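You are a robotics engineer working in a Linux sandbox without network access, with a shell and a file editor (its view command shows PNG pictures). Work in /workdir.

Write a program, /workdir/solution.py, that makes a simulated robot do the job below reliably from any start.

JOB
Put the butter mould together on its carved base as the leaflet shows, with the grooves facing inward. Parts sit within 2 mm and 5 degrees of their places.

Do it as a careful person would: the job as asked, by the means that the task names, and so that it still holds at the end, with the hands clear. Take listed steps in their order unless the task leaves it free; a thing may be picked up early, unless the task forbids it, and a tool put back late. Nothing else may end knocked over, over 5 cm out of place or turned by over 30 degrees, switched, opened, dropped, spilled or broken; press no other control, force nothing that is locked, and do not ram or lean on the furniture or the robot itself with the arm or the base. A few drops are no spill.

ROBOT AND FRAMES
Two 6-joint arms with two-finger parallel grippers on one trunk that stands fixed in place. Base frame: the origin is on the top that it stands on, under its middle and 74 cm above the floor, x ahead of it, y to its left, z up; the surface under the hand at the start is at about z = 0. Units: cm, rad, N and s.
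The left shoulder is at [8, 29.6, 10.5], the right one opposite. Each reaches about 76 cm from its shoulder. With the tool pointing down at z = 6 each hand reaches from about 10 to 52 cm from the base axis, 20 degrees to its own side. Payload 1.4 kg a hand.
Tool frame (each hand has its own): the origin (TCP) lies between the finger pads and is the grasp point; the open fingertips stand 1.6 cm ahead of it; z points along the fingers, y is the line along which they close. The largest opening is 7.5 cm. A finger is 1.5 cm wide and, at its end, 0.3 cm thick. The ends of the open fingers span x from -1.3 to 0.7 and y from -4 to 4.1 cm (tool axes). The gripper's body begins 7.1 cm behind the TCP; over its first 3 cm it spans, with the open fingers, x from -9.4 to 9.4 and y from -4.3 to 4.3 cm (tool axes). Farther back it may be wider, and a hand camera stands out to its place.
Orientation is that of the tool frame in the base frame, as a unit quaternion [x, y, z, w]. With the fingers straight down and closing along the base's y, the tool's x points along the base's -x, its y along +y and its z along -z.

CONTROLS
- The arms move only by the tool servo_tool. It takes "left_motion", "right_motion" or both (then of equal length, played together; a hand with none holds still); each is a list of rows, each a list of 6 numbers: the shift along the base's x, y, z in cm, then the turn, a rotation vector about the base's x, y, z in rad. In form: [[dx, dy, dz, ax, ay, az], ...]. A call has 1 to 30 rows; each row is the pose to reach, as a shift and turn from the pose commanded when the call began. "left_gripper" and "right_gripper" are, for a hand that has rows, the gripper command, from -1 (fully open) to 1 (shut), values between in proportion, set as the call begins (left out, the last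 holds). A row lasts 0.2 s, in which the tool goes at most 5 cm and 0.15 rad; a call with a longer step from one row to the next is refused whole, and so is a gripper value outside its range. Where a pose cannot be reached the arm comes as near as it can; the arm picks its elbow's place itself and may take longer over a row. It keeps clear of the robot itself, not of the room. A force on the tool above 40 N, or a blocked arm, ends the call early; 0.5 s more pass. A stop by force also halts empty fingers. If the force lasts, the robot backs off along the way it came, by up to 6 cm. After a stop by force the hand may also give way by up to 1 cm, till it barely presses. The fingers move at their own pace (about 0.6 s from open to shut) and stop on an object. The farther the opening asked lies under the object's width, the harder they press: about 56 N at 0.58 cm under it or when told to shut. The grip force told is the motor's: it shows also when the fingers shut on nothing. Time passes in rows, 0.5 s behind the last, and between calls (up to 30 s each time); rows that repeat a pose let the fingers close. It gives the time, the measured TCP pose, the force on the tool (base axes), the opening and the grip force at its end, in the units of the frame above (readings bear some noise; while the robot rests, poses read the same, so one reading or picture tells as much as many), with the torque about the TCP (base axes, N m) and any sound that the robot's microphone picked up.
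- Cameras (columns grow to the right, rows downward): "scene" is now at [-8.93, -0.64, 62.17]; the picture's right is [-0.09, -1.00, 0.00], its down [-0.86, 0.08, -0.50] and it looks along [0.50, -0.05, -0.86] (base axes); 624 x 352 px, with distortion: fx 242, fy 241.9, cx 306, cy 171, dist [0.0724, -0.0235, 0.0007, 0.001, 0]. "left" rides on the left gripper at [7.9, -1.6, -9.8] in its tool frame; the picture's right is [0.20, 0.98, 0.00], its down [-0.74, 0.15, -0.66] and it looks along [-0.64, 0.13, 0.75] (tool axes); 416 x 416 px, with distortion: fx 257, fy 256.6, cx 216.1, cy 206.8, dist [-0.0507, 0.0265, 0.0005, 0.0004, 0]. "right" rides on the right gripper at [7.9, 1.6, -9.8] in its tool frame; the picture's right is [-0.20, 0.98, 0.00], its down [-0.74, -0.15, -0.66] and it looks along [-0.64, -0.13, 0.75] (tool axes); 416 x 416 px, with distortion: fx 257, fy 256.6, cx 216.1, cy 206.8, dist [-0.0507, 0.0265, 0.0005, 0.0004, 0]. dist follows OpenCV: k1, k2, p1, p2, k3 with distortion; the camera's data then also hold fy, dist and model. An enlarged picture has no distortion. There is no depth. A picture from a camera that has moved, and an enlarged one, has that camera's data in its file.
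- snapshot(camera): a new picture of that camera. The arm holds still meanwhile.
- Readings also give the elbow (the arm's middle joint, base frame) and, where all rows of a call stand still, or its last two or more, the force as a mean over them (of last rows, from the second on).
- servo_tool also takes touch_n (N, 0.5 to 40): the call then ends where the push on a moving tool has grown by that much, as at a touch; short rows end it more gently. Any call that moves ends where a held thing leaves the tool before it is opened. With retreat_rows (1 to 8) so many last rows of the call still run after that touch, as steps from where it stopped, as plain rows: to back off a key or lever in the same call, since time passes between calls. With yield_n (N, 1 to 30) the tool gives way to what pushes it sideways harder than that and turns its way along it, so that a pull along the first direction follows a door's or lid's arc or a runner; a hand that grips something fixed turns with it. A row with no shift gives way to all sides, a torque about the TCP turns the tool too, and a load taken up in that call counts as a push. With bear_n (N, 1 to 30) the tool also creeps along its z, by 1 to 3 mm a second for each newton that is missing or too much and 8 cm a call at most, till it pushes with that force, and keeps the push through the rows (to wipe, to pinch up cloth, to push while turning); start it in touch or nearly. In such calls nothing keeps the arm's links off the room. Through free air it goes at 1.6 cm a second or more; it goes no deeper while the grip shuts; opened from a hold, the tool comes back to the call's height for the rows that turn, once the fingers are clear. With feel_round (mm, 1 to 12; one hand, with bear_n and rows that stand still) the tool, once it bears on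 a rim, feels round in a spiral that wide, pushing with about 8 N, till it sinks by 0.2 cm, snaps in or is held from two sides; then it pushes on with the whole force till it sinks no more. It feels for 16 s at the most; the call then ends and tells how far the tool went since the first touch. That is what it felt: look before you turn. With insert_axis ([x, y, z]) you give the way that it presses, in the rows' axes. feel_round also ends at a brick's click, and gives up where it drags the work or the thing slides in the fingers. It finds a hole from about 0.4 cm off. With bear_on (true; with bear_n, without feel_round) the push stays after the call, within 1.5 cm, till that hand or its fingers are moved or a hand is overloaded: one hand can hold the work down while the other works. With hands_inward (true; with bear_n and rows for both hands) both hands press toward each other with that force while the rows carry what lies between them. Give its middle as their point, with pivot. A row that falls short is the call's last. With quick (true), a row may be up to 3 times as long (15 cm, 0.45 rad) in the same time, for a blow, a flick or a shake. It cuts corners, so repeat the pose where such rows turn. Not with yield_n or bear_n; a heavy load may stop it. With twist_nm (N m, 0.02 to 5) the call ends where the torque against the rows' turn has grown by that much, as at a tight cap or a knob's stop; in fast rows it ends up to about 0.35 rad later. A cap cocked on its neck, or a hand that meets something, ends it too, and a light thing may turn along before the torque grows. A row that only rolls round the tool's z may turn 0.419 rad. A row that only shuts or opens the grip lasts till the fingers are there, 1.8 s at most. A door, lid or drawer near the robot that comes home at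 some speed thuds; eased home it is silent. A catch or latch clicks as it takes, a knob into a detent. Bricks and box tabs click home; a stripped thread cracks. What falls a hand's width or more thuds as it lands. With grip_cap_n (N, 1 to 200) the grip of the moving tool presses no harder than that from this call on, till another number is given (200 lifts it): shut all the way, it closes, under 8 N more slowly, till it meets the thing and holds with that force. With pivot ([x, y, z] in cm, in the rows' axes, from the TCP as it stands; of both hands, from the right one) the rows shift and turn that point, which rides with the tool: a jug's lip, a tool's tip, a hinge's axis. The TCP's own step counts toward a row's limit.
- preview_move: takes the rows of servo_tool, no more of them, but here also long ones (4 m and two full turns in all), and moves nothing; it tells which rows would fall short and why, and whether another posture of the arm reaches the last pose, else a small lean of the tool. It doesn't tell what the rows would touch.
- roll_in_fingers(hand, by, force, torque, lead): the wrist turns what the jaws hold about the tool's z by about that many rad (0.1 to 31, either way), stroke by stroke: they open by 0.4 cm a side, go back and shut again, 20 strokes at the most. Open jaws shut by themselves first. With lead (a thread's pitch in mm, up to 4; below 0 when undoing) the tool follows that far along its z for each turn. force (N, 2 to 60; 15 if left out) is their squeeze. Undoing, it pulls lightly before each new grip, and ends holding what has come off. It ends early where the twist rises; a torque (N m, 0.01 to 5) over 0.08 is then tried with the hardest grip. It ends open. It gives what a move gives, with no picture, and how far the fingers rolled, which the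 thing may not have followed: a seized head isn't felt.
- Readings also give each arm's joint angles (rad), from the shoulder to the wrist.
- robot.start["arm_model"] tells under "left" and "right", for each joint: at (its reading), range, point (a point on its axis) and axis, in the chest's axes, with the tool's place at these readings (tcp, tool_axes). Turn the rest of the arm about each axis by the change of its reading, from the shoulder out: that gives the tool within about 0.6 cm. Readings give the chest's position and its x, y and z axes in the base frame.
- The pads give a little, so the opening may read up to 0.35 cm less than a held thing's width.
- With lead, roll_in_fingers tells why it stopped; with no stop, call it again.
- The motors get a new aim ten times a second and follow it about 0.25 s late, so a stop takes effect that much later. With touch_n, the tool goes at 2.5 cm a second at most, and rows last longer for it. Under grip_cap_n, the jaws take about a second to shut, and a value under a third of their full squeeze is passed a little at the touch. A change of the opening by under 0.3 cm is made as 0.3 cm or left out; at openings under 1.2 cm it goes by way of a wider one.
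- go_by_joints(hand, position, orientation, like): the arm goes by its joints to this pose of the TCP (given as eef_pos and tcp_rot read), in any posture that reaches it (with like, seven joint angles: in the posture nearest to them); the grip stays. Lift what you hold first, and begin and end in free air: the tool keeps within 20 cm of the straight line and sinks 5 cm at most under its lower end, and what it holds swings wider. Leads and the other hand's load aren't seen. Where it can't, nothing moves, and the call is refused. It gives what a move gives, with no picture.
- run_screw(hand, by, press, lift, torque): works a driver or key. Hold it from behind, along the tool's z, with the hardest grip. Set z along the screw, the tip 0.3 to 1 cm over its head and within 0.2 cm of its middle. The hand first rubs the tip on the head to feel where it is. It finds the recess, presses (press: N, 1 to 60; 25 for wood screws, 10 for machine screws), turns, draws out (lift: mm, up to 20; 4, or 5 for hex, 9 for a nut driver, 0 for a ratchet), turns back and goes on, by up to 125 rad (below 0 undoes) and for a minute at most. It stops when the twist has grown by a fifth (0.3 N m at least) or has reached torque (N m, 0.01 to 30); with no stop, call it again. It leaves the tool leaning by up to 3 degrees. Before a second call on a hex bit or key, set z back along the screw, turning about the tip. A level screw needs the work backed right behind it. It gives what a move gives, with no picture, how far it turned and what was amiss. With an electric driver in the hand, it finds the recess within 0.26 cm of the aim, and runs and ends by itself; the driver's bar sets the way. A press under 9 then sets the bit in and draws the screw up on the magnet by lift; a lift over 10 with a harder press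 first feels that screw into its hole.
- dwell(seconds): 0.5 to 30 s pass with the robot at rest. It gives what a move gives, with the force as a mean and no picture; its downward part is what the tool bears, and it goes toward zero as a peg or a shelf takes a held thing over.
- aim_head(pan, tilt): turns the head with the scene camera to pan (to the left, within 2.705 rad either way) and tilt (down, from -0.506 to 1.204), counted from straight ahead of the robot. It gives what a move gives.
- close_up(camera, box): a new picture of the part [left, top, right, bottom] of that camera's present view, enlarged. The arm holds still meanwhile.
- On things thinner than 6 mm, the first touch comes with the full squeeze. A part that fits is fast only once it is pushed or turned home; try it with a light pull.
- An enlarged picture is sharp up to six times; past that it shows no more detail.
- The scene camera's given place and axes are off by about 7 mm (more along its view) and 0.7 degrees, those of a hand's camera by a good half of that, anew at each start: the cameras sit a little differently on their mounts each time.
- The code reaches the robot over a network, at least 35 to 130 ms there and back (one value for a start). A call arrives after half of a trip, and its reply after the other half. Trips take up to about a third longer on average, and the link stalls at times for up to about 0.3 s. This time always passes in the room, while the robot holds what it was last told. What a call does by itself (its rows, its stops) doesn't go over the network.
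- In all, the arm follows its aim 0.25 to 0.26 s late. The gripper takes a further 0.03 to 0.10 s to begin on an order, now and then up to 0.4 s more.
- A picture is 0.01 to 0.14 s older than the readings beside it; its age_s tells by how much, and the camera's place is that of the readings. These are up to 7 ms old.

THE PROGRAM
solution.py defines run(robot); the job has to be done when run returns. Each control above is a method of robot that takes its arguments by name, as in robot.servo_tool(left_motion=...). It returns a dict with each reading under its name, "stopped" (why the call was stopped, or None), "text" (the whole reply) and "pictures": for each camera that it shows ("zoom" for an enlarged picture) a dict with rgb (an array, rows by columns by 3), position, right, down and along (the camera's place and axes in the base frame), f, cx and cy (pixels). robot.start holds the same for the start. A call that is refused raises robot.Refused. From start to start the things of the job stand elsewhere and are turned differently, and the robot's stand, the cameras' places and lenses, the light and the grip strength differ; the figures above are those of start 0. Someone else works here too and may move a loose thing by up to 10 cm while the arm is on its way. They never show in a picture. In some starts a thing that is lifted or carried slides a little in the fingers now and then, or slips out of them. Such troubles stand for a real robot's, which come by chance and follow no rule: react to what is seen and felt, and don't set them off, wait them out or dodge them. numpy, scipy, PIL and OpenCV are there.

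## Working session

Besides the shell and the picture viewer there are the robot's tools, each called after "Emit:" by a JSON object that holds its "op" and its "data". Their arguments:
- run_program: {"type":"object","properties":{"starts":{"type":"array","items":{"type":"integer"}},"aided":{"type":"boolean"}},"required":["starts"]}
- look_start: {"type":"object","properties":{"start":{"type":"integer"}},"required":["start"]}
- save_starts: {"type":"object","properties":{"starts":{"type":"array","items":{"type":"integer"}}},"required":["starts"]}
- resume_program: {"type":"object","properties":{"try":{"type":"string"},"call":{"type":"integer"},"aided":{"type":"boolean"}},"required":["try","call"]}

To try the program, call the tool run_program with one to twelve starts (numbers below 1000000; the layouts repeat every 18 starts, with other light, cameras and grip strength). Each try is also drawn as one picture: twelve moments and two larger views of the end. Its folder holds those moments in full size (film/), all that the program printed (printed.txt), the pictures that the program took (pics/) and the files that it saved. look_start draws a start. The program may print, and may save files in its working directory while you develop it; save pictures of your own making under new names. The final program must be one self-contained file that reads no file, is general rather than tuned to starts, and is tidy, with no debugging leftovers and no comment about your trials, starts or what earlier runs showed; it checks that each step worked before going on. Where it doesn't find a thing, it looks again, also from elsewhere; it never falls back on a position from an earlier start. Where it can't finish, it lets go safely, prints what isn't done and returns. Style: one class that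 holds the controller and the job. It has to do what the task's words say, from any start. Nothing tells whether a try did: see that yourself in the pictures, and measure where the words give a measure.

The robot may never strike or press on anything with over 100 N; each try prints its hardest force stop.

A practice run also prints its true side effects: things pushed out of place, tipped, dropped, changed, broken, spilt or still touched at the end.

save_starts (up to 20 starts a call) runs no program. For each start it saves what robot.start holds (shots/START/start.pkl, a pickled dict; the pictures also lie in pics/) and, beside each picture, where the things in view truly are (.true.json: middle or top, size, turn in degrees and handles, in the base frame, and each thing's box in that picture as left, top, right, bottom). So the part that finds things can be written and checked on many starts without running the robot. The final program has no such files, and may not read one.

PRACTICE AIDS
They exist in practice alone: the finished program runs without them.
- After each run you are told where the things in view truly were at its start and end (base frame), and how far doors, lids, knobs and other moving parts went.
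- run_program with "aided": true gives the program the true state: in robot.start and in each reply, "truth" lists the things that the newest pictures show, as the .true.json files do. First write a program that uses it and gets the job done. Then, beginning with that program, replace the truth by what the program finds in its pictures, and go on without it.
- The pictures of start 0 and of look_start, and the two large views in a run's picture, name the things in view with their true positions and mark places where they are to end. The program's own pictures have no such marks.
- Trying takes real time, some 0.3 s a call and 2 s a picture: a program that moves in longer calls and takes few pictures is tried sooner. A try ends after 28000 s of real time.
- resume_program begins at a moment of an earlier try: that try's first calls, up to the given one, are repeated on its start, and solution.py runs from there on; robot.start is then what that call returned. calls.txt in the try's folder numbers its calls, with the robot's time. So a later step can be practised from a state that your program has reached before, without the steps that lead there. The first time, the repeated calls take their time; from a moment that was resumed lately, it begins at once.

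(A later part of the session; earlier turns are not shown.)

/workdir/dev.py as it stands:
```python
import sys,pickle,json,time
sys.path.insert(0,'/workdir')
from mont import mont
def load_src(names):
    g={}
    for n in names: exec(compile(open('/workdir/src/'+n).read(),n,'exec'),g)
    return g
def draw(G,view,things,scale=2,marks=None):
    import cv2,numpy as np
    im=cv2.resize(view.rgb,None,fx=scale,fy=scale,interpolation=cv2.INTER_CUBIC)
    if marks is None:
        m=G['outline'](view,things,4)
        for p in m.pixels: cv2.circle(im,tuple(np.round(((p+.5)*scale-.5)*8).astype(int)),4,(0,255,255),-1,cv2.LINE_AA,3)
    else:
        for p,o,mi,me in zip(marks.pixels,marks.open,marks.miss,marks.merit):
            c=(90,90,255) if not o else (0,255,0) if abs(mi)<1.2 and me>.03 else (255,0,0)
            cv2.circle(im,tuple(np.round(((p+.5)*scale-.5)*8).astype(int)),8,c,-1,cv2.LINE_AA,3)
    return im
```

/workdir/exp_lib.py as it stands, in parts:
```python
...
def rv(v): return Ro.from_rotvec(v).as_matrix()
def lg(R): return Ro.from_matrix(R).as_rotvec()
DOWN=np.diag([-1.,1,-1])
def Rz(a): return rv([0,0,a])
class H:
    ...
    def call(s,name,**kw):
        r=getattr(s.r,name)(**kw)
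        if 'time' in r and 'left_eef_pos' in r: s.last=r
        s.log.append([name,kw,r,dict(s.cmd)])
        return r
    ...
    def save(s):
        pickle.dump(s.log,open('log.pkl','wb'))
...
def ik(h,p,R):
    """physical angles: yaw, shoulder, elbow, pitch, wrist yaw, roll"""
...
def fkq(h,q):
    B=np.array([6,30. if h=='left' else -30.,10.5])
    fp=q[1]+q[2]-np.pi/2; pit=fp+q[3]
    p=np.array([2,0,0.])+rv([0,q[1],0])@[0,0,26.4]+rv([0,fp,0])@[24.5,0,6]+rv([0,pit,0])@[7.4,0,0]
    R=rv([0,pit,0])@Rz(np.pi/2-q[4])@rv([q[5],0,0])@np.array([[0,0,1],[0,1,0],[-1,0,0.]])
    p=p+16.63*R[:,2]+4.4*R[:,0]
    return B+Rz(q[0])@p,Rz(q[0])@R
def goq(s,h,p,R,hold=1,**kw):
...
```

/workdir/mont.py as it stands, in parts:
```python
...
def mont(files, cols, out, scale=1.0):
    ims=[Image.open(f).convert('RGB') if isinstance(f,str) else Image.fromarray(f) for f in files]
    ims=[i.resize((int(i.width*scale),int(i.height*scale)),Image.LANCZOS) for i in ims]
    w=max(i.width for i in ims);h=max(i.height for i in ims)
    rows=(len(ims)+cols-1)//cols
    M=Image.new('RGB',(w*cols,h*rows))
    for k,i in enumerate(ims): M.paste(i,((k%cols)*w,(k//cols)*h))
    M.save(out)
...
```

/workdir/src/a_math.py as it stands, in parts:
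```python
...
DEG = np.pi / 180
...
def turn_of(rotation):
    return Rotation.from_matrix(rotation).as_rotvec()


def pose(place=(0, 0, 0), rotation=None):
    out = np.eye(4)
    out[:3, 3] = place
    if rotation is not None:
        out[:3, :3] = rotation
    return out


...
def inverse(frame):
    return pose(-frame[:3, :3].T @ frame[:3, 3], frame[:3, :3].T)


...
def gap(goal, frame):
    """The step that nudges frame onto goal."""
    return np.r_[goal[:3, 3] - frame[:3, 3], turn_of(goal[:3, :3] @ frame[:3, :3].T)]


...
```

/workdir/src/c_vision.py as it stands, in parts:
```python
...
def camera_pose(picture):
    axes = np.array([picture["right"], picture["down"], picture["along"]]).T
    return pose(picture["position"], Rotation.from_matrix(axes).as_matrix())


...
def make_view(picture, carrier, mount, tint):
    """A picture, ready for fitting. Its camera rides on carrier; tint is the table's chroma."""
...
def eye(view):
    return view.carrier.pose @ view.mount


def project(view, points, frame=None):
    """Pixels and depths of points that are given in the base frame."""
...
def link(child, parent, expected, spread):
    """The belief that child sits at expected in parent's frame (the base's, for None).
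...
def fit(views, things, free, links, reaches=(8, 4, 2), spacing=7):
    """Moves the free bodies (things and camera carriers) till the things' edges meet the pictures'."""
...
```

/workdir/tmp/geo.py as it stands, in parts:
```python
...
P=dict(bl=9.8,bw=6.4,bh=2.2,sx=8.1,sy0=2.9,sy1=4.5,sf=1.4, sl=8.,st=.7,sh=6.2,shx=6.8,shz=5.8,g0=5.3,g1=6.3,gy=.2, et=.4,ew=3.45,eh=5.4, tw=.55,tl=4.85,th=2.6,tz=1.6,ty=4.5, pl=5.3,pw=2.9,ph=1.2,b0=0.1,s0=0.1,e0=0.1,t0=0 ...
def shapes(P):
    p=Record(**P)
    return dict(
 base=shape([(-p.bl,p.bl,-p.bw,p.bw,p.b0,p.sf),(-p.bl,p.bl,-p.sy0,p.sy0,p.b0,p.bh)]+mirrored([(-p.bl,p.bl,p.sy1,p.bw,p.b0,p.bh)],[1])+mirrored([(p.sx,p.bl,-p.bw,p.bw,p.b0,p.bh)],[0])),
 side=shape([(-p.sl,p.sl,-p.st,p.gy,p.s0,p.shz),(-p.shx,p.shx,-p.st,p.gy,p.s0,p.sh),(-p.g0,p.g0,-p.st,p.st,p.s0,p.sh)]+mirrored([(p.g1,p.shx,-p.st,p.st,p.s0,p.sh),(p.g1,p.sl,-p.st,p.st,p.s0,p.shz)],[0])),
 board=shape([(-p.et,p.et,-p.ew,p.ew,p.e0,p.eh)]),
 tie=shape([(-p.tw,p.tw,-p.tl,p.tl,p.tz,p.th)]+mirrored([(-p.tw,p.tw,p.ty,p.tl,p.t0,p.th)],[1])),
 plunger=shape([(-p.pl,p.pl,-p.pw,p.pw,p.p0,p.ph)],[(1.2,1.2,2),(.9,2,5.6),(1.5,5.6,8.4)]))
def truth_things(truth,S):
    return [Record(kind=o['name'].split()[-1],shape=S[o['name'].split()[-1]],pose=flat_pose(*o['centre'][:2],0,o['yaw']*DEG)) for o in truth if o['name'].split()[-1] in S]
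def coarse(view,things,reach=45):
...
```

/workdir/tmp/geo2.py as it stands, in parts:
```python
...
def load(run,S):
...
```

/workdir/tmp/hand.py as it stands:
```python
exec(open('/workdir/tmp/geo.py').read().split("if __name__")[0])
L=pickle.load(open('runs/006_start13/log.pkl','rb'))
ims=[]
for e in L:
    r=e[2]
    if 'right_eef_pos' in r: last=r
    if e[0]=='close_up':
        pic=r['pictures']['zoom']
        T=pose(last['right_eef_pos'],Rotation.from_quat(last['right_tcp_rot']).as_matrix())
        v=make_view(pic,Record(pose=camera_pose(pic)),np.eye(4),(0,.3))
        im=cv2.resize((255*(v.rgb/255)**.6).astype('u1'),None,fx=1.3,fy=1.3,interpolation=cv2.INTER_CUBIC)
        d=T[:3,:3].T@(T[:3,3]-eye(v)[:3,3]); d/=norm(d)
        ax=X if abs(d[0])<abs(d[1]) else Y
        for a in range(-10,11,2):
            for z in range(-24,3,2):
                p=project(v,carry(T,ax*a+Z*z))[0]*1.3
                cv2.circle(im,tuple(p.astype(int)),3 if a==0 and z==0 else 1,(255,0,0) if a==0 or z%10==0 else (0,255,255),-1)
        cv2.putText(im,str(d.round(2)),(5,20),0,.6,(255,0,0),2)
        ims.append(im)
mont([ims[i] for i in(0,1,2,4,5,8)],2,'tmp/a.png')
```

View /workdir/tmp/a.png

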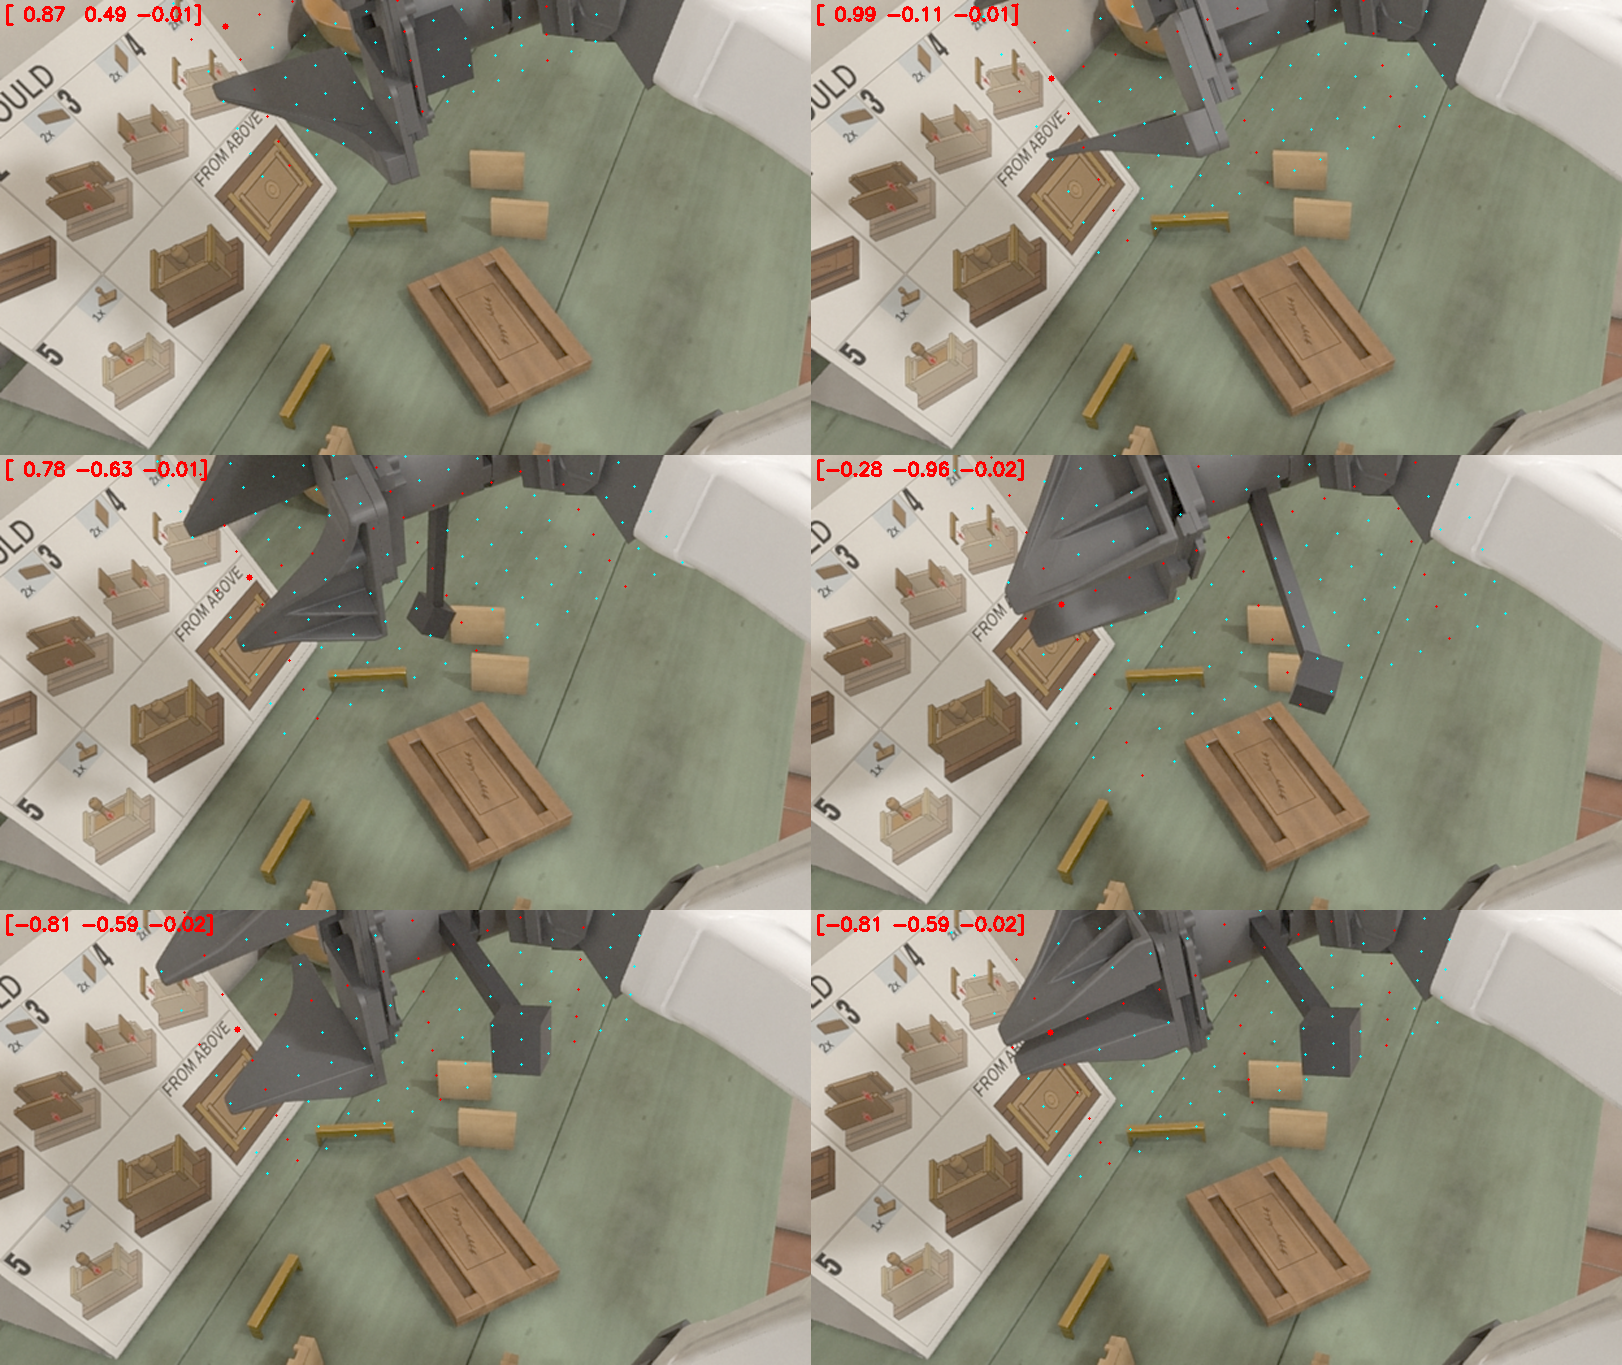

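```bash
cd /workdir; cat > tmp/hyst.py <<'EOF'
exec(open('/workdir/tmp/geo.py').read().split("if __name__")[0])
P.update(sx=8.08,sy0=2.92,sy1=4.48,b0=.35,gy=.18,g0=5.32,g1=6.27,tz=1.55,ty=4.46,pl=5.32,pw=2.92,ph=1.3)
S=shapes(P)
L=pickle.load(open('runs/006_start13/log.pkl','rb'))
things=truth_things(L[0][2]['truth'],S)
k=0;M=None;rows=[]
for e in L:
    r=e[2]
    if 'right_eef_pos' in r: last=r; cmd=pose(*e[3]['right'])
    if e[0]=='snapshot' and k<78:
        pic=r['pictures']['right']
        T=pose(last['right_eef_pos'],Rotation.from_quat(last['right_tcp_rot']).as_matrix())
        if M is None: M=inverse(T)@camera_pose(pic)
        T=camera_pose(pic)@inverse(M)
        hand=Record(pose=T.copy() if k==0 else E@T); v=make_view(pic,hand,M,(0,.3))
        if k==0:
            coarse(v,things); fit([v],things,[hand],[link(hand,None,T,[1,1,1,.08,.08,.08])],(16,10,6,3,2))
            fit([v],things,things[1:],[link(t,None,t.pose.copy(),[.1,.1,1e-3,1e-4,1e-4,.02]) for t in things[1:]],(4,3,2))
        res=fit([v],things,[hand],[link(hand,None,hand.pose.copy(),[1,1,1,.08,.08,.08])],(6,3,2,2))
        if k==0: E=hand.pose@inverse(T); T0=T;H0=hand.pose.copy();C0=cmd; print(np.sqrt(np.diag(res.covariance))*np.r_[10,10,10,[57.3]*3])
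        sc=np.r_[10,10,10,[57.3]*3]
        a,b,c=gap(cmd,C0)*sc,gap(T,T0)*sc,gap(hand.pose,H0)*sc
        np.set_printoptions(precision=2,suppress=True,linewidth=200,formatter={'float':lambda x:f'{x:5.2f}'})
        if k%13<9 and k<52 or k>64: print(f'{a[k//13]:5.2f}','read-cmd',gap(T,cmd)*sc,'true-read',c-b)
        k+=1
EOF
python3 tmp/hyst.py
```

```text
[0.378 0.195 0.233 0.122 0.106 0.076]
 0.00 read-cmd [-1.90 -2.80 -0.10 -0.21 -0.15 -0.17] true-read [ 0.00  0.00  0.00  0.00  0.00  0.00]
 1.50 read-cmd [-0.44 -2.26 -0.94 -0.23 -0.12 -0.19] true-read [ 0.21  0.18 -0.10 -0.02  0.03 -0.01]
 3.00 read-cmd [-0.00 -2.09 -0.44 -0.18 -0.26 -0.19] true-read [ 0.10  0.37 -0.01  0.00  0.04  0.01]
 4.50 read-cmd [-0.54 -1.35 -0.35 -0.21 -0.19 -0.13] true-read [ 0.04 -0.13 -0.01 -0.00  0.01 -0.02]
 6.00 read-cmd [-0.09 -1.53  0.10 -0.21 -0.22 -0.11] true-read [ 0.13  0.49 -0.04  0.02  0.01  0.02]
 4.50 read-cmd [ 0.91 -1.52 -0.29 -0.22 -0.16 -0.10] true-read [ 0.23  0.41 -0.05 -0.00  0.06  0.01]
 3.00 read-cmd [ 1.16 -1.76 -0.95 -0.26  0.10 -0.08] true-read [ 0.18  0.43 -0.42 -0.02  0.05  0.00]
 1.50 read-cmd [ 1.09 -1.70 -0.62 -0.25  0.07 -0.04] true-read [ 0.30  0.06 -0.06  0.00  0.06  0.00]
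 0.00 read-cmd [ 0.52 -1.96 -1.12 -0.29  0.29 -0.04] true-read [ 0.02 -0.14 -0.25 -0.02  0.10  0.01]
 0.00 read-cmd [-1.63 -2.48 -0.31 -0.24  0.14 -0.04] true-read [ 0.14  0.02  0.15  0.02  0.01  0.03]
 1.50 read-cmd [-0.83 -3.08  0.15 -0.24  0.03  0.02] true-read [-0.01 -0.13  0.08 -0.00  0.01  0.02]
 3.00 read-cmd [-0.92 -2.40  0.07 -0.24  0.02  0.08] true-read [-0.09 -0.16  0.12  0.05 -0.02  0.06]
 4.50 read-cmd [-0.90 -2.98  0.08 -0.22  0.01  0.07] true-read [-0.29  0.28  0.03  0.02 -0.01  0.04]
 6.00 read-cmd [-1.03 -2.06 -0.33 -0.22  0.02  0.10] true-read [-0.09  0.24  0.22  0.03  0.01  0.03]
 4.50 read-cmd [-0.47 -2.16  0.08 -0.22  0.00 -0.12] true-read [-0.41  1.90 -0.11  0.04  0.03  0.26]
 3.00 read-cmd [ 0.17 -0.29  0.97 -0.20 -0.20 -0.03] true-read [ 0.07  1.67  0.21  0.07  0.03  0.19]
 1.50 read-cmd [ 0.41  1.19  0.64 -0.20 -0.18  0.10] true-read [ 0.05  1.33  0.26  0.05  0.03  0.16]
 0.00 read-cmd [ 0.92  1.99  0.74 -0.18 -0.18  0.01] true-read [-0.34  1.75  0.16  0.03  0.04  0.27]
 0.00 read-cmd [-0.05 -0.59 -0.71 -0.24  0.14  0.16] true-read [-0.27  0.33 -0.03 -0.02  0.03  0.08]
 1.50 read-cmd [ 0.03 -1.64 -2.14 -0.26  0.16  0.01] true-read [-0.22  1.39 -0.03  0.01  0.00  0.22]
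 3.00 read-cmd [ 0.02 -1.11 -1.94 -0.26  0.16  0.11] true-read [ 0.02  0.89  0.04  0.02  0.00  0.12]
 4.50 read-cmd [ 0.54 -0.77 -0.56 -0.24  0.04  0.10] true-read [ 0.01  0.67  0.17  0.02 -0.01  0.14]
 6.00 read-cmd [ 0.03 -1.13 -1.71 -0.27  0.21  0.10] true-read [-0.17  0.83 -0.03  0.03  0.01  0.15]
 4.50 read-cmd [ 0.55 -1.33  0.36 -0.25  0.09  0.07] true-read [-0.33  1.09  0.00  0.03  0.07  0.16]
 3.00 read-cmd [-0.71 -1.27 -0.53 -0.27  0.30  0.08] true-read [-0.21  0.84 -0.09 -0.00  0.04  0.19]
 1.50 read-cmd [-0.52 -1.13  0.05 -0.26  0.24  0.09] true-read [-0.17  0.78  0.05  0.01  0.03  0.18]
 0.00 read-cmd [ 0.41 -0.52  0.72 -0.22  0.05  0.12] true-read [-0.17  0.36  0.40  0.01  0.05  0.13]
 0.00 read-cmd [ 0.56 -0.74 -0.74 -0.22  0.02  0.11] true-read [-0.17  0.68 -0.01  0.00  0.01  0.11]
 0.46 read-cmd [ 0.21  0.20 -0.80 -0.21  0.12  0.05] true-read [-0.08  1.08  0.02 -0.05  0.02  0.22]
 0.92 read-cmd [ 0.48 -0.05 -1.34 -0.57  0.02  0.03] true-read [ 0.04  1.66  0.07 -0.02  0.09  0.24]
 1.38 read-cmd [ 0.01  0.59 -1.25 -0.44  0.24 -0.09] true-read [-0.40  1.72  0.04 -0.07  0.07  0.35]
 1.83 read-cmd [-1.30  0.15 -1.39 -0.38  0.20 -0.13] true-read [-0.37  1.33  0.16 -0.02  0.03  0.35]
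 1.38 read-cmd [-1.27  0.18 -0.67  0.03  0.18 -0.12] true-read [-0.33  1.29  0.11  0.03  0.03  0.32]
 0.92 read-cmd [-0.29  0.30  0.31  0.02 -0.16 -0.09] true-read [-0.12  0.35  0.17  0.10  0.03  0.12]
 0.46 read-cmd [ 0.72  0.15  0.59  0.32 -0.17 -0.07] true-read [-0.01  0.47  0.31  0.13  0.04  0.09]
 0.00 read-cmd [ 0.61 -2.09  0.98  0.22 -0.15 -0.19] true-read [-0.42  1.51 -0.31  0.13  0.08  0.30]
 0.00 read-cmd [ 0.69 -0.26  0.12  0.07 -0.34  0.15] true-read [-0.34  1.15  0.34  0.07  0.01  0.20]
 0.46 read-cmd [ 0.23  0.12  0.46 -0.11  0.10  0.19] true-read [ 0.10  0.65  0.24  0.17 -0.09 -0.13]
 0.92 read-cmd [ 0.94  0.05  0.27  0.02 -0.03 -0.12] true-read [-0.20  0.70 -0.11 -0.03  0.03 -0.00]
 1.38 read-cmd [ 0.97 -0.20  0.16  0.02 -0.02 -0.32] true-read [-0.22  0.79  0.04 -0.02  0.04  0.01]
 1.83 read-cmd [ 0.47  0.20  0.14  0.03 -0.01 -0.35] true-read [ 0.11  0.16 -0.14 -0.04  0.10 -0.06]
 1.38 read-cmd [ 0.41  0.38 -0.02  0.01  0.04  0.03] true-read [-0.00  0.60  0.01 -0.03  0.06 -0.01]
 0.92 read-cmd [ 0.56  0.37 -0.03  0.01  0.05  0.12] true-read [-0.19  0.81  0.05 -0.02  0.04  0.09]
 0.46 read-cmd [ 0.15  0.32  0.20  0.02  0.02  0.32] true-read [ 0.15  0.97 -0.15  0.00  0.06  0.16]
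 0.00 read-cmd [ 0.52  0.73 -0.10 -0.00  0.02  0.39] true-read [-0.28  0.78  0.12  0.06  0.06  0.18]
-0.46 read-cmd [ 0.34  0.47 -0.03  0.01  0.04  0.50] true-read [-0.17  1.22  0.04  0.05  0.03  0.26]
-0.92 read-cmd [ 0.36  0.47 -0.12 -0.01  0.03  0.26] true-read [-0.25  1.58  0.15  0.10  0.05  0.35]
-0.46 read-cmd [ 0.44  0.63 -0.13 -0.01  0.04 -0.08] true-read [-0.28  1.39  0.16  0.11  0.05  0.27]
 0.00 read-cmd [ 0.39  0.45 -0.02  0.00  0.03 -0.18] true-read [-0.13  1.34  0.03  0.08  0.04  0.22]
```

```bash
cd /workdir; cat > solution.py <<'EOF'
import sys; sys.path.insert(0,'/workdir')
from exp_lib import *
def run(robot):
    h=H(robot)
    rng=np.random.default_rng(1)
    goq(h,'right',(34,-25,15),rv([0,-.2,0])@DOWN)
    R=Rz(.3)@DOWN; p=np.array([38,-24,10.])
    goq(h,'right',p,R); q0=ik('right',p,R)
    def rows(qs):
        p0,R0=h.cmd['right']; c=[fkq('right',q) for q in qs]; h.cmd['right']=c[-1]
        return h.call('servo_tool',right_motion=[list(map(float,np.r_[a-p0,lg(b@R0.T)])) for a,b in c])
    sg=np.array([1,1,-1,1,1,1.])
    for k in list(range(0,12))+list(range(12,-12,-1))+list(range(-12,0)):
        rows([q0+sg*k*.0012]); h.call('snapshot',camera='right')
    for n in range(12):
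        t=q0+rng.normal(0,.006,6)
        amp=np.array([.012,.012,.012,.02,.02,.02])*sg
        rows([t+amp*(1-i/12)*(-1)**i for i in range(12) for _ in range(2)]+[t]); h.call('snapshot',camera='right')
    for n in range(12):
        t=q0+rng.normal(0,.006,6)
        amp=np.array([.02,.02,.02,.03,.03,.03])*sg
        rows([t-amp]*2+[t-amp*(1-i/10) for i in range(11)]); h.call('snapshot',camera='right')
    goq(h,'right',(30,-22,22),rv([0,-.5,0])@DOWN)
    r=h.call('aim_head',pan=-.35,tilt=.6)
    sp=h.call('snapshot',camera='scene')['pictures']['scene']
    def scz(T,half):
        d=np.array(T)-sp['position']; z=d@sp['along']
        x=sp['cx']+sp['f']*(d@sp['right'])/z; y=sp['cy']+sp['f']*(d@sp['down'])/z
        x=np.clip(x,half*1.77,624-half*1.77);y=np.clip(y,half,352-half)
        h.call('close_up',camera='scene',box=[int(x-half*1.77),int(y-half),int(x+half*1.77),int(y+half)])
    for g,roll in ((-1,-1.1),(.6,-1.1),(-1,.42),(.6,.42)):
        q=np.array([.35,-.35,1.75,.5,.35,roll]); p,R=fkq('right',q)
        goq(h,'right',p,R,right_gripper=g,hold=3); scz(p-10*R[:,2]-2*R[:,0],80)
    h.save()
EOF
cat > tmp/hyst2.py <<'EOF'
exec(open('/workdir/tmp/geo.py').read().split("if __name__")[0])
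from exp_lib import ik
P.update(sx=8.08,sy0=2.92,sy1=4.48,b0=.35,gy=.18,g0=5.32,g1=6.27,tz=1.55,ty=4.46,pl=5.32,pw=2.92,ph=1.3)
S=shapes(P)
L=pickle.load(open(sys.argv[1]+'/log.pkl','rb'))
things=truth_things(L[0][2]['truth'],S)
k=0;M=None;rows=[]
Q=lambda T:ik('right',T[:3,3],T[:3,:3])
for e in L:
    r=e[2]
    if 'right_eef_pos' in r: last=r; cmd=pose(*e[3]['right'])
    if e[0]=='snapshot' and 'right' in r['pictures']:
        pic=r['pictures']['right']
        T=pose(last['right_eef_pos'],Rotation.from_quat(last['right_tcp_rot']).as_matrix())
        if M is None: M=inverse(T)@camera_pose(pic)
        T=camera_pose(pic)@inverse(M)
        hand=Record(pose=T.copy() if k==0 else E@T); v=make_view(pic,hand,M,(0,.3))
        if k==0:
            coarse(v,things); fit([v],things,[hand],[link(hand,None,T,[1,1,1,.08,.08,.08])],(16,10,6,3,2))
            fit([v],things,things[1:],[link(t,None,t.pose.copy(),[.1,.1,1e-3,1e-4,1e-4,.02]) for t in things[1:]],(4,3,2))
        res=fit([v],things,[hand],[link(hand,None,hand.pose.copy(),[1,1,1,.08,.08,.08])],(6,3,2,2))
        if k==0: E=hand.pose@inverse(T); T0=T;H0=hand.pose.copy();C0=cmd
        sc=np.r_[10,10,10,[57.3]*3]
        a,b,c=gap(cmd,C0)*sc,gap(T,T0)*sc,gap(hand.pose,H0)*sc
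        np.set_printoptions(linewidth=200,formatter={'float':lambda x:f'{x:5.1f}'})
        if k<48 and k%2==0 or k>=48: print(k,f'{(Q(cmd)-Q(C0))[0]*1e3:5.1f}','q read-cmd mrad',(Q(T)-Q(cmd))*1e3,'true-read',(c-b)[:3],'true-cmd',(c-a)[:3],(c-a)[3:])
        k+=1
EOF
```

```text
(no output)
```

Emit:
{"op": "run_program", "data": {"starts": [13], "aided": true}}

```text
start 13: the program ran to its end; ended at 171 s after 158 calls; force stops 0; side effects: none; picture: runs/007_start13/film.png
truly, at the start (base frame, cm): carved mould base middle [36.3, -24.2, 1.1], turned -176.0 degrees; grooved mould side middle [12.3, -15.1, 3.1], turned -43.0 degrees; mould end board middle [49.2, -33.6, 2.7], turned -33.0 degrees; brass tie middle [57.1, -19.1, 1.3], turned -22.0 degrees; grooved mould side middle [21.9, 1.0, 3.1], turned -38.0 degrees; mould end board middle [58.6, -35.2, 2.7], turned -30.0 degrees; brass tie middle [37.6, -2.7, 1.3], turned 46.0 degrees; butter plunger middle [25.6, 10.7, 4.2], turned -34.0 degrees; coarse salt crock middle [21.2, 45.3, 6.0], turned -30.0 degrees; butter mould leaflet middle [59.5, 6.0, 13.3], turned -46.0 degrees
truly, at the end (base frame, cm): carved mould base middle [36.3, -24.2, 1.1], turned -176.0 degrees; grooved mould side middle [12.3, -15.1, 3.1], turned -43.0 degrees; mould end board middle [49.2, -33.6, 2.7], turned -33.0 degrees; brass tie middle [57.1, -19.1, 1.3], turned -22.0 degrees; grooved mould side middle [21.9, 1.0, 3.1], turned -38.0 degrees; mould end board middle [58.6, -35.2, 2.7], turned -30.0 degrees; brass tie middle [37.6, -2.7, 1.3], turned 46.0 degrees; butter plunger middle [25.6, 10.7, 4.2], turned -34.0 degrees; coarse salt crock middle [21.2, 45.3, 6.0], turned -30.0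 degrees; butter mould leaflet middle [59.5, 6.0, 13.3], turned -46.0 degrees
```

```bash
cd /workdir; python3 tmp/hyst2.py runs/007_start13; sed -i "s/006_start13/007_start13/; s/mont(\[ims\[i\] for i in(0,1,2,4,5,8)\]/mont(ims/" tmp/hand.py; python3 tmp/hand.py
```

```text
0   0.0 q read-cmd mrad [ -8.2  -9.2  16.9  -3.8  -0.2   2.9] true-read [  0.0   0.0   0.0] true-cmd [  0.0   0.0   0.0] [  0.0   0.0   0.0]
2   2.4 q read-cmd mrad [-10.2  -5.3   9.4  -3.5  -1.6  -0.8] true-read [  0.0   1.5  -0.4] true-cmd [  1.9   1.3   0.0] [  0.2  -0.2   0.2]
4   4.8 q read-cmd mrad [ -7.9  -5.0   7.4  -6.3  -4.3  -1.9] true-read [ -0.2   0.3   0.0] true-cmd [  2.6   1.4   0.6] [  0.4  -0.5   0.3]
6   7.2 q read-cmd mrad [ -3.6  -5.2   4.6  -5.2  -3.1  -4.7] true-read [ -0.3   0.4  -0.0] true-cmd [  2.8   2.7   1.2] [  0.4  -0.5   0.7]
8   9.6 q read-cmd mrad [ -8.5  -3.7   1.5   0.4  -3.5  -5.5] true-read [ -0.5   1.4  -0.1] true-cmd [  2.4   2.1   1.6] [  0.4  -0.2   0.7]
10  12.0 q read-cmd mrad [ -7.6  -6.2   5.1  -2.6  -6.5  -7.0] true-read [ -0.1   0.4   0.1] true-cmd [  2.4   1.7   1.6] [  0.5  -0.3   0.6]
12  14.4 q read-cmd mrad [ -8.4  -7.5   7.4  -4.7  -6.6  -8.3] true-read [ -0.1   0.5   0.0] true-cmd [  2.4   1.5   1.5] [  0.6  -0.4   0.7]
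14  12.0 q read-cmd mrad [ -5.0  -4.6   0.7  -0.1  -3.8  -5.0] true-read [ -0.3   0.7   0.0] true-cmd [  2.6   2.6   2.2] [  0.4  -0.4   0.7]
16   9.6 q read-cmd mrad [ -3.2   0.7  -0.3   0.0  -2.2  -2.5] true-read [ -0.3   0.7   0.3] true-cmd [  2.7   3.1   1.0] [  0.2  -0.1   0.7]
18   7.2 q read-cmd mrad [ -1.7   3.4  -3.1   2.7   0.2   0.0] true-read [ -0.4   1.0   0.3] true-cmd [  2.6   3.6   0.9] [  0.1  -0.0   0.7]
20   4.8 q read-cmd mrad [  0.7   7.0 -10.9   7.3   2.6   2.2] true-read [ -0.2   1.1  -0.1] true-cmd [  3.5   4.3   1.3] [ -0.1  -0.0   0.7]
22   2.4 q read-cmd mrad [  1.1   8.3  -5.5   0.4   0.5   3.6] true-read [ -0.4   1.6   0.2] true-cmd [  3.5   5.4  -0.3] [ -0.0  -0.0   0.7]
24   0.0 q read-cmd mrad [  2.7  10.5  -7.6   2.7   2.9   5.1] true-read [ -0.5   1.8   0.2] true-cmd [  3.4   5.8  -0.4] [ -0.2   0.1   0.8]
26  -2.4 q read-cmd mrad [  6.2  11.9  -9.0   5.7   2.5   7.0] true-read [ -0.3   0.7  -0.0] true-cmd [  2.9   5.8  -0.6] [ -0.2   0.2   0.7]
28  -4.8 q read-cmd mrad [  4.2  12.2  -8.3   6.7   4.9   7.4] true-read [ -0.5   1.9  -0.1] true-cmd [  2.5   5.9  -0.9] [ -0.3   0.4   0.7]
30  -7.2 q read-cmd mrad [  4.4  14.6 -10.9  10.6   7.0   7.8] true-read [ -0.4   1.7   0.0] true-cmd [  2.3   5.4  -0.8] [ -0.5   0.5   0.7]
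32  -9.6 q read-cmd mrad [  1.4   4.1  -1.1   2.1   5.1   5.9] true-read [ -0.3   1.6   0.2] true-cmd [  2.3   4.5   0.2] [ -0.3   0.0   0.7]
34 -12.0 q read-cmd mrad [  3.5   6.5  -3.8   5.0   7.5   8.2] true-read [ -0.2   1.6   0.2] true-cmd [  2.2   4.9   0.1] [ -0.5   0.2   0.7]
36 -14.4 q read-cmd mrad [  4.5   9.2  -6.3   7.0   9.9   9.1] true-read [ -0.3   1.8   0.2] true-cmd [  2.3   5.1  -0.1] [ -0.6   0.2   0.7]
38 -12.0 q read-cmd mrad [  2.1   6.8  -3.9   4.5   7.4   6.7] true-read [ -0.3   1.7   0.2] true-cmd [  2.4   4.6   0.1] [ -0.4   0.1   0.7]
40  -9.6 q read-cmd mrad [  0.2   2.3   1.2   2.0   4.8   4.2] true-read [ -0.7   1.5   0.0] true-cmd [  1.4   3.9   0.1] [ -0.3   0.0   0.7]
42  -7.2 q read-cmd mrad [ -1.5   0.2   3.3  -0.2   2.3   1.9] true-read [ -0.6   1.3   0.0] true-cmd [  1.5   3.5   0.2] [ -0.2  -0.1   0.7]
44  -4.8 q read-cmd mrad [ -1.0  -1.9   6.0  -1.0   1.0   1.3] true-read [ -0.3   0.5   0.2] true-cmd [  1.4   3.0   0.4] [ -0.0  -0.1   0.6]
46  -2.4 q read-cmd mrad [ -3.6  -2.0  -0.8  -0.6  -1.7  -1.2] true-read [ -0.3   0.6   0.5] true-cmd [  3.0   2.8   2.1] [  0.2  -0.4   0.6]
48   2.1 q read-cmd mrad [ -0.5   2.7   0.4   1.0   0.5   0.6] true-read [ -0.4   1.3  -0.2] true-cmd [  2.1   4.1  -0.2] [  0.0   0.0   0.8]
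49  -3.2 q read-cmd mrad [ -2.4   1.7  -6.0   5.6  -0.1  -2.4] true-read [ -0.2   1.4  -0.1] true-cmd [  3.0   3.6   1.8] [  0.0  -0.1   0.9]
50  -4.4 q read-cmd mrad [ -2.1   1.6  -1.7   1.9  -3.4   0.3] true-read [ -0.2   1.4  -0.2] true-cmd [  2.6   4.3   0.6] [  0.2  -0.0   0.7]
51  -4.7 q read-cmd mrad [ -2.1   1.4   0.6   2.3   0.4   0.9] true-read [ -0.1   1.1   0.1] true-cmd [  2.1   3.4   0.6] [  0.0   0.0   0.6]
52 -16.3 q read-cmd mrad [ -1.1   2.9   4.9  -3.8  -0.5   3.2] true-read [ -0.2   1.4   0.3] true-cmd [  2.3   4.3  -0.9] [  0.1   0.0   0.7]
53  12.7 q read-cmd mrad [  0.1   2.7  -4.5   6.0  -0.4  -0.4] true-read [ -0.4   1.0  -0.2] true-cmd [  2.1   4.1   1.0] [  0.2   0.1   0.8]
54  -3.1 q read-cmd mrad [ -1.1   4.0  -2.2   0.4  -0.7  -0.5] true-read [ -0.2   1.5   0.4] true-cmd [  3.1   4.4   0.5] [  0.1  -0.1   0.9]
55  -0.4 q read-cmd mrad [ -0.7   5.7  -5.9   7.5  -1.3  -2.1] true-read [ -0.1   0.8  -0.2] true-cmd [  2.4   3.7   0.5] [  0.0   0.2   0.8]
56   3.6 q read-cmd mrad [ -2.3   2.6  -5.6   6.9  -2.0  -2.7] true-read [ -0.5   1.3   0.1] true-cmd [  2.1   3.8   1.7] [  0.2   0.0   0.8]
57   5.3 q read-cmd mrad [ -2.1   4.9  -5.5   5.4   1.4  -3.4] true-read [ -0.3   0.9   0.1] true-cmd [  2.8   3.0   0.9] [ -0.1   0.0   0.8]
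58   0.3 q read-cmd mrad [ -1.7   4.3  -9.8   4.7  -0.3  -1.2] true-read [ -0.1   1.5   0.5] true-cmd [  4.1   4.3   2.3] [  0.1  -0.2   0.7]
59   1.4 q read-cmd mrad [ -1.2   2.2  -4.8   6.3  -0.9  -3.2] true-read [ -0.5   1.6   0.2] true-cmd [  2.0   4.2   1.7] [  0.1   0.0   1.0]
60  -4.9 q read-cmd mrad [ -7.0  -2.7   2.3  -0.6  -4.4  -2.8] true-read [  0.2   1.8   0.3] true-cmd [  2.8   3.2   1.5] [  0.3  -0.5   0.8]
61  -0.7 q read-cmd mrad [ -5.4  -2.6   0.1   0.7  -5.4  -3.5] true-read [ -0.2   0.4  -0.0] true-cmd [  2.6   2.5   1.6] [  0.4  -0.2   0.6]
62   5.3 q read-cmd mrad [ -3.3  -5.2   4.9  -6.6  -6.7  -7.1] true-read [  0.3   0.7   0.2] true-cmd [  3.6   3.6   1.4] [  0.5  -0.5   0.8]
63   5.3 q read-cmd mrad [ -4.2   0.6  -2.9   0.5  -6.0  -3.4] true-read [ -0.3   0.6   0.2] true-cmd [  3.2   3.4   1.5] [  0.4  -0.2   0.6]
64  -0.8 q read-cmd mrad [ -9.9  -0.5  -1.5  -1.0 -11.0 -11.8] true-read [ -0.0   0.8   0.3] true-cmd [  3.8   2.1   1.6] [  0.8  -0.2   0.9]
65  -0.8 q read-cmd mrad [ -4.3  -5.4   3.8  -3.9  -5.2  -1.7] true-read [ -0.1   0.6  -0.1] true-cmd [  2.8   3.1   1.5] [  0.5  -0.4   0.6]
66  10.5 q read-cmd mrad [ -4.9  -4.5  -2.3  -0.0  -8.4  -3.4] true-read [ -0.1   0.8   0.5] true-cmd [  3.3   3.6   3.2] [  0.7  -0.5   0.6]
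67   0.2 q read-cmd mrad [ -2.4  -1.7   0.4  -2.5  -3.8  -6.2] true-read [  0.1   0.5   0.2] true-cmd [  3.5   3.4   1.5] [  0.4  -0.4   0.9]
68   9.1 q read-cmd mrad [ -1.9  -3.2   0.6  -0.2  -0.4  -0.5] true-read [  0.1   0.8   0.7] true-cmd [  2.9   3.3   2.4] [  0.2  -0.3   0.5]
69  -7.5 q read-cmd mrad [ -4.5  -5.2   1.2  -2.4  -4.6  -3.4] true-read [ -0.2   0.1   0.1] true-cmd [  3.1   2.4   2.2] [  0.4  -0.4   0.6]
70  -2.4 q read-cmd mrad [ -3.4  -4.2  -0.7   0.5  -1.3  -7.4] true-read [ -0.0   0.7   0.3] true-cmd [  3.1   2.6   2.6] [  0.2  -0.4   0.9]
71   0.0 q read-cmd mrad [ -6.3  -0.1  -3.7   3.7  -8.8  -3.5] true-read [ -0.2   0.4   0.4] true-cmd [  2.7   2.8   2.3] [  0.6  -0.2   0.6]
```

View /workdir/tmp/a.png

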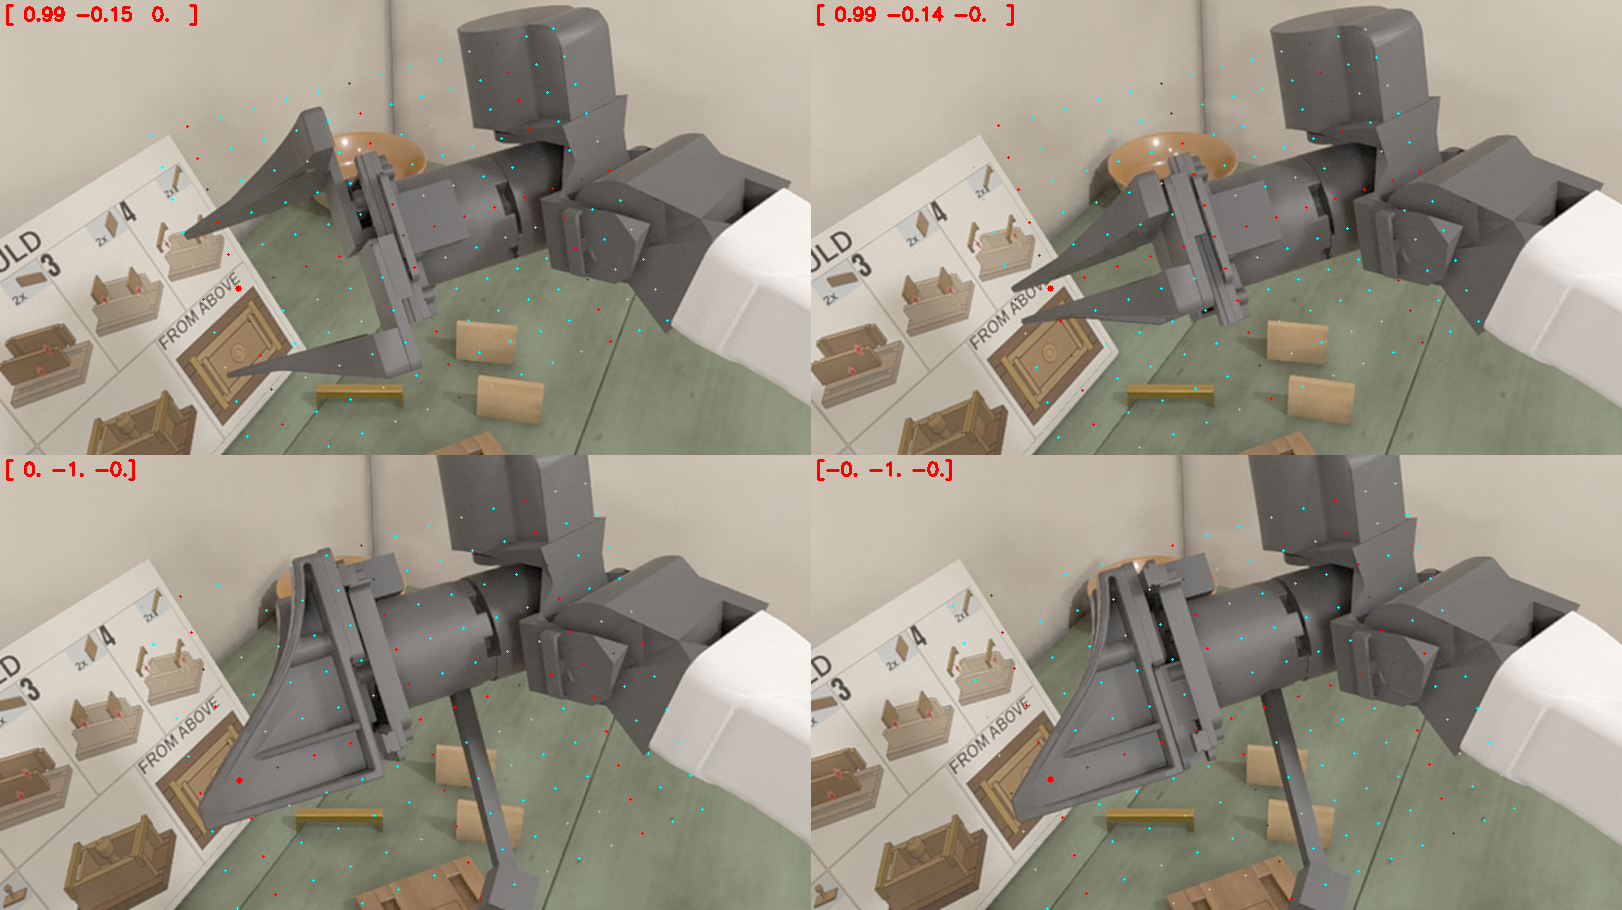

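```bash
cd /workdir
cat > tmp/fing.py <<'EOF'
exec(open('/workdir/tmp/geo.py').read().split("if __name__")[0])
ims=[]
for s in range(18):
    st=pickle.load(open(f'shots/{s}/start.pkl','rb'))
    for h in('right','left'):
        pic=st['pictures'][h]
        T=pose(st[h+'_eef_pos'],Rotation.from_quat(st[h+'_tcp_rot']).as_matrix())
        M=inverse(T)@camera_pose(pic)
        if s<6: print(s,h,M[:3,3],turn_of(M[:3,:3])/DEG,pic['f'],pic['cx'],pic['cy'],pic['dist'][:2])
        v=make_view(pic,Record(pose=np.eye(4)),M,(0,.3))
        if h=='right' and s<12:
            im=cv2.resize((255*(v.rgb/255)**.6).astype('u1'),None,fx=2,fy=2,interpolation=cv2.INTER_CUBIC)
            for sg in(1,-1):
                for p in[(.5,3.75,1.6),(-.9,3.75,1.6),(.5,4.05,1.6),(.5,3.75,-2),(.5,4.8,-2),(-3,3.75,-2)]:
                    px=project(v,np.array(p)*[1,sg,1])[0]*2
                    cv2.circle(im,tuple(px.astype(int)),2,(255,0,0),-1)
            ims.append(im[270:560,180:780])
mont(ims,3,'tmp/a.png')
EOF
python3 tmp/fing.py
```

```text
0 right [  7.938   1.495 -10.   ] [-29.511 -36.061  96.84 ] 257.0 216.1 206.8 [-0.051  0.026]
0 left [ 7.828 -1.589 -9.803] [-34.417 -27.771  74.742] 257.0 216.1 206.8 [-0.051  0.026]
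1 right [ 7.973  1.762 -9.984] [-29.521 -36.066  96.908] 257.0 216.1 206.8 [-0.051  0.026]
1 left [ 7.851 -1.634 -9.784] [-34.361 -27.874  74.766] 257.0 216.1 206.8 [-0.051  0.026]
2 right [ 7.991  1.74  -9.959] [-29.588 -36.121  96.881] 257.0 216.1 206.8 [-0.051  0.026]
2 left [ 7.827 -1.66  -9.79 ] [-34.407 -27.862  74.735] 257.0 216.1 206.8 [-0.051  0.026]
3 right [ 7.811  1.735 -9.932] [-29.592 -36.211  96.762] 257.0 216.1 206.8 [-0.051  0.026]
3 left [ 7.826 -1.659 -9.704] [-34.416 -27.943  74.629] 257.0 216.1 206.8 [-0.051  0.026]
4 right [ 7.94   1.709 -9.932] [-29.453 -36.186  96.695] 257.0 216.1 206.8 [-0.051  0.026]
4 left [ 7.823 -1.62  -9.732] [-34.283 -27.908  74.599] 257.0 216.1 206.8 [-0.051  0.026]
5 right [  8.009   1.646 -10.01 ] [-29.383 -36.169  96.862] 257.0 216.1 206.8 [-0.051  0.026]
5 left [ 7.837 -1.559 -9.759] [-34.319 -27.954  74.672] 257.0 216.1 206.8 [-0.051  0.026]
```

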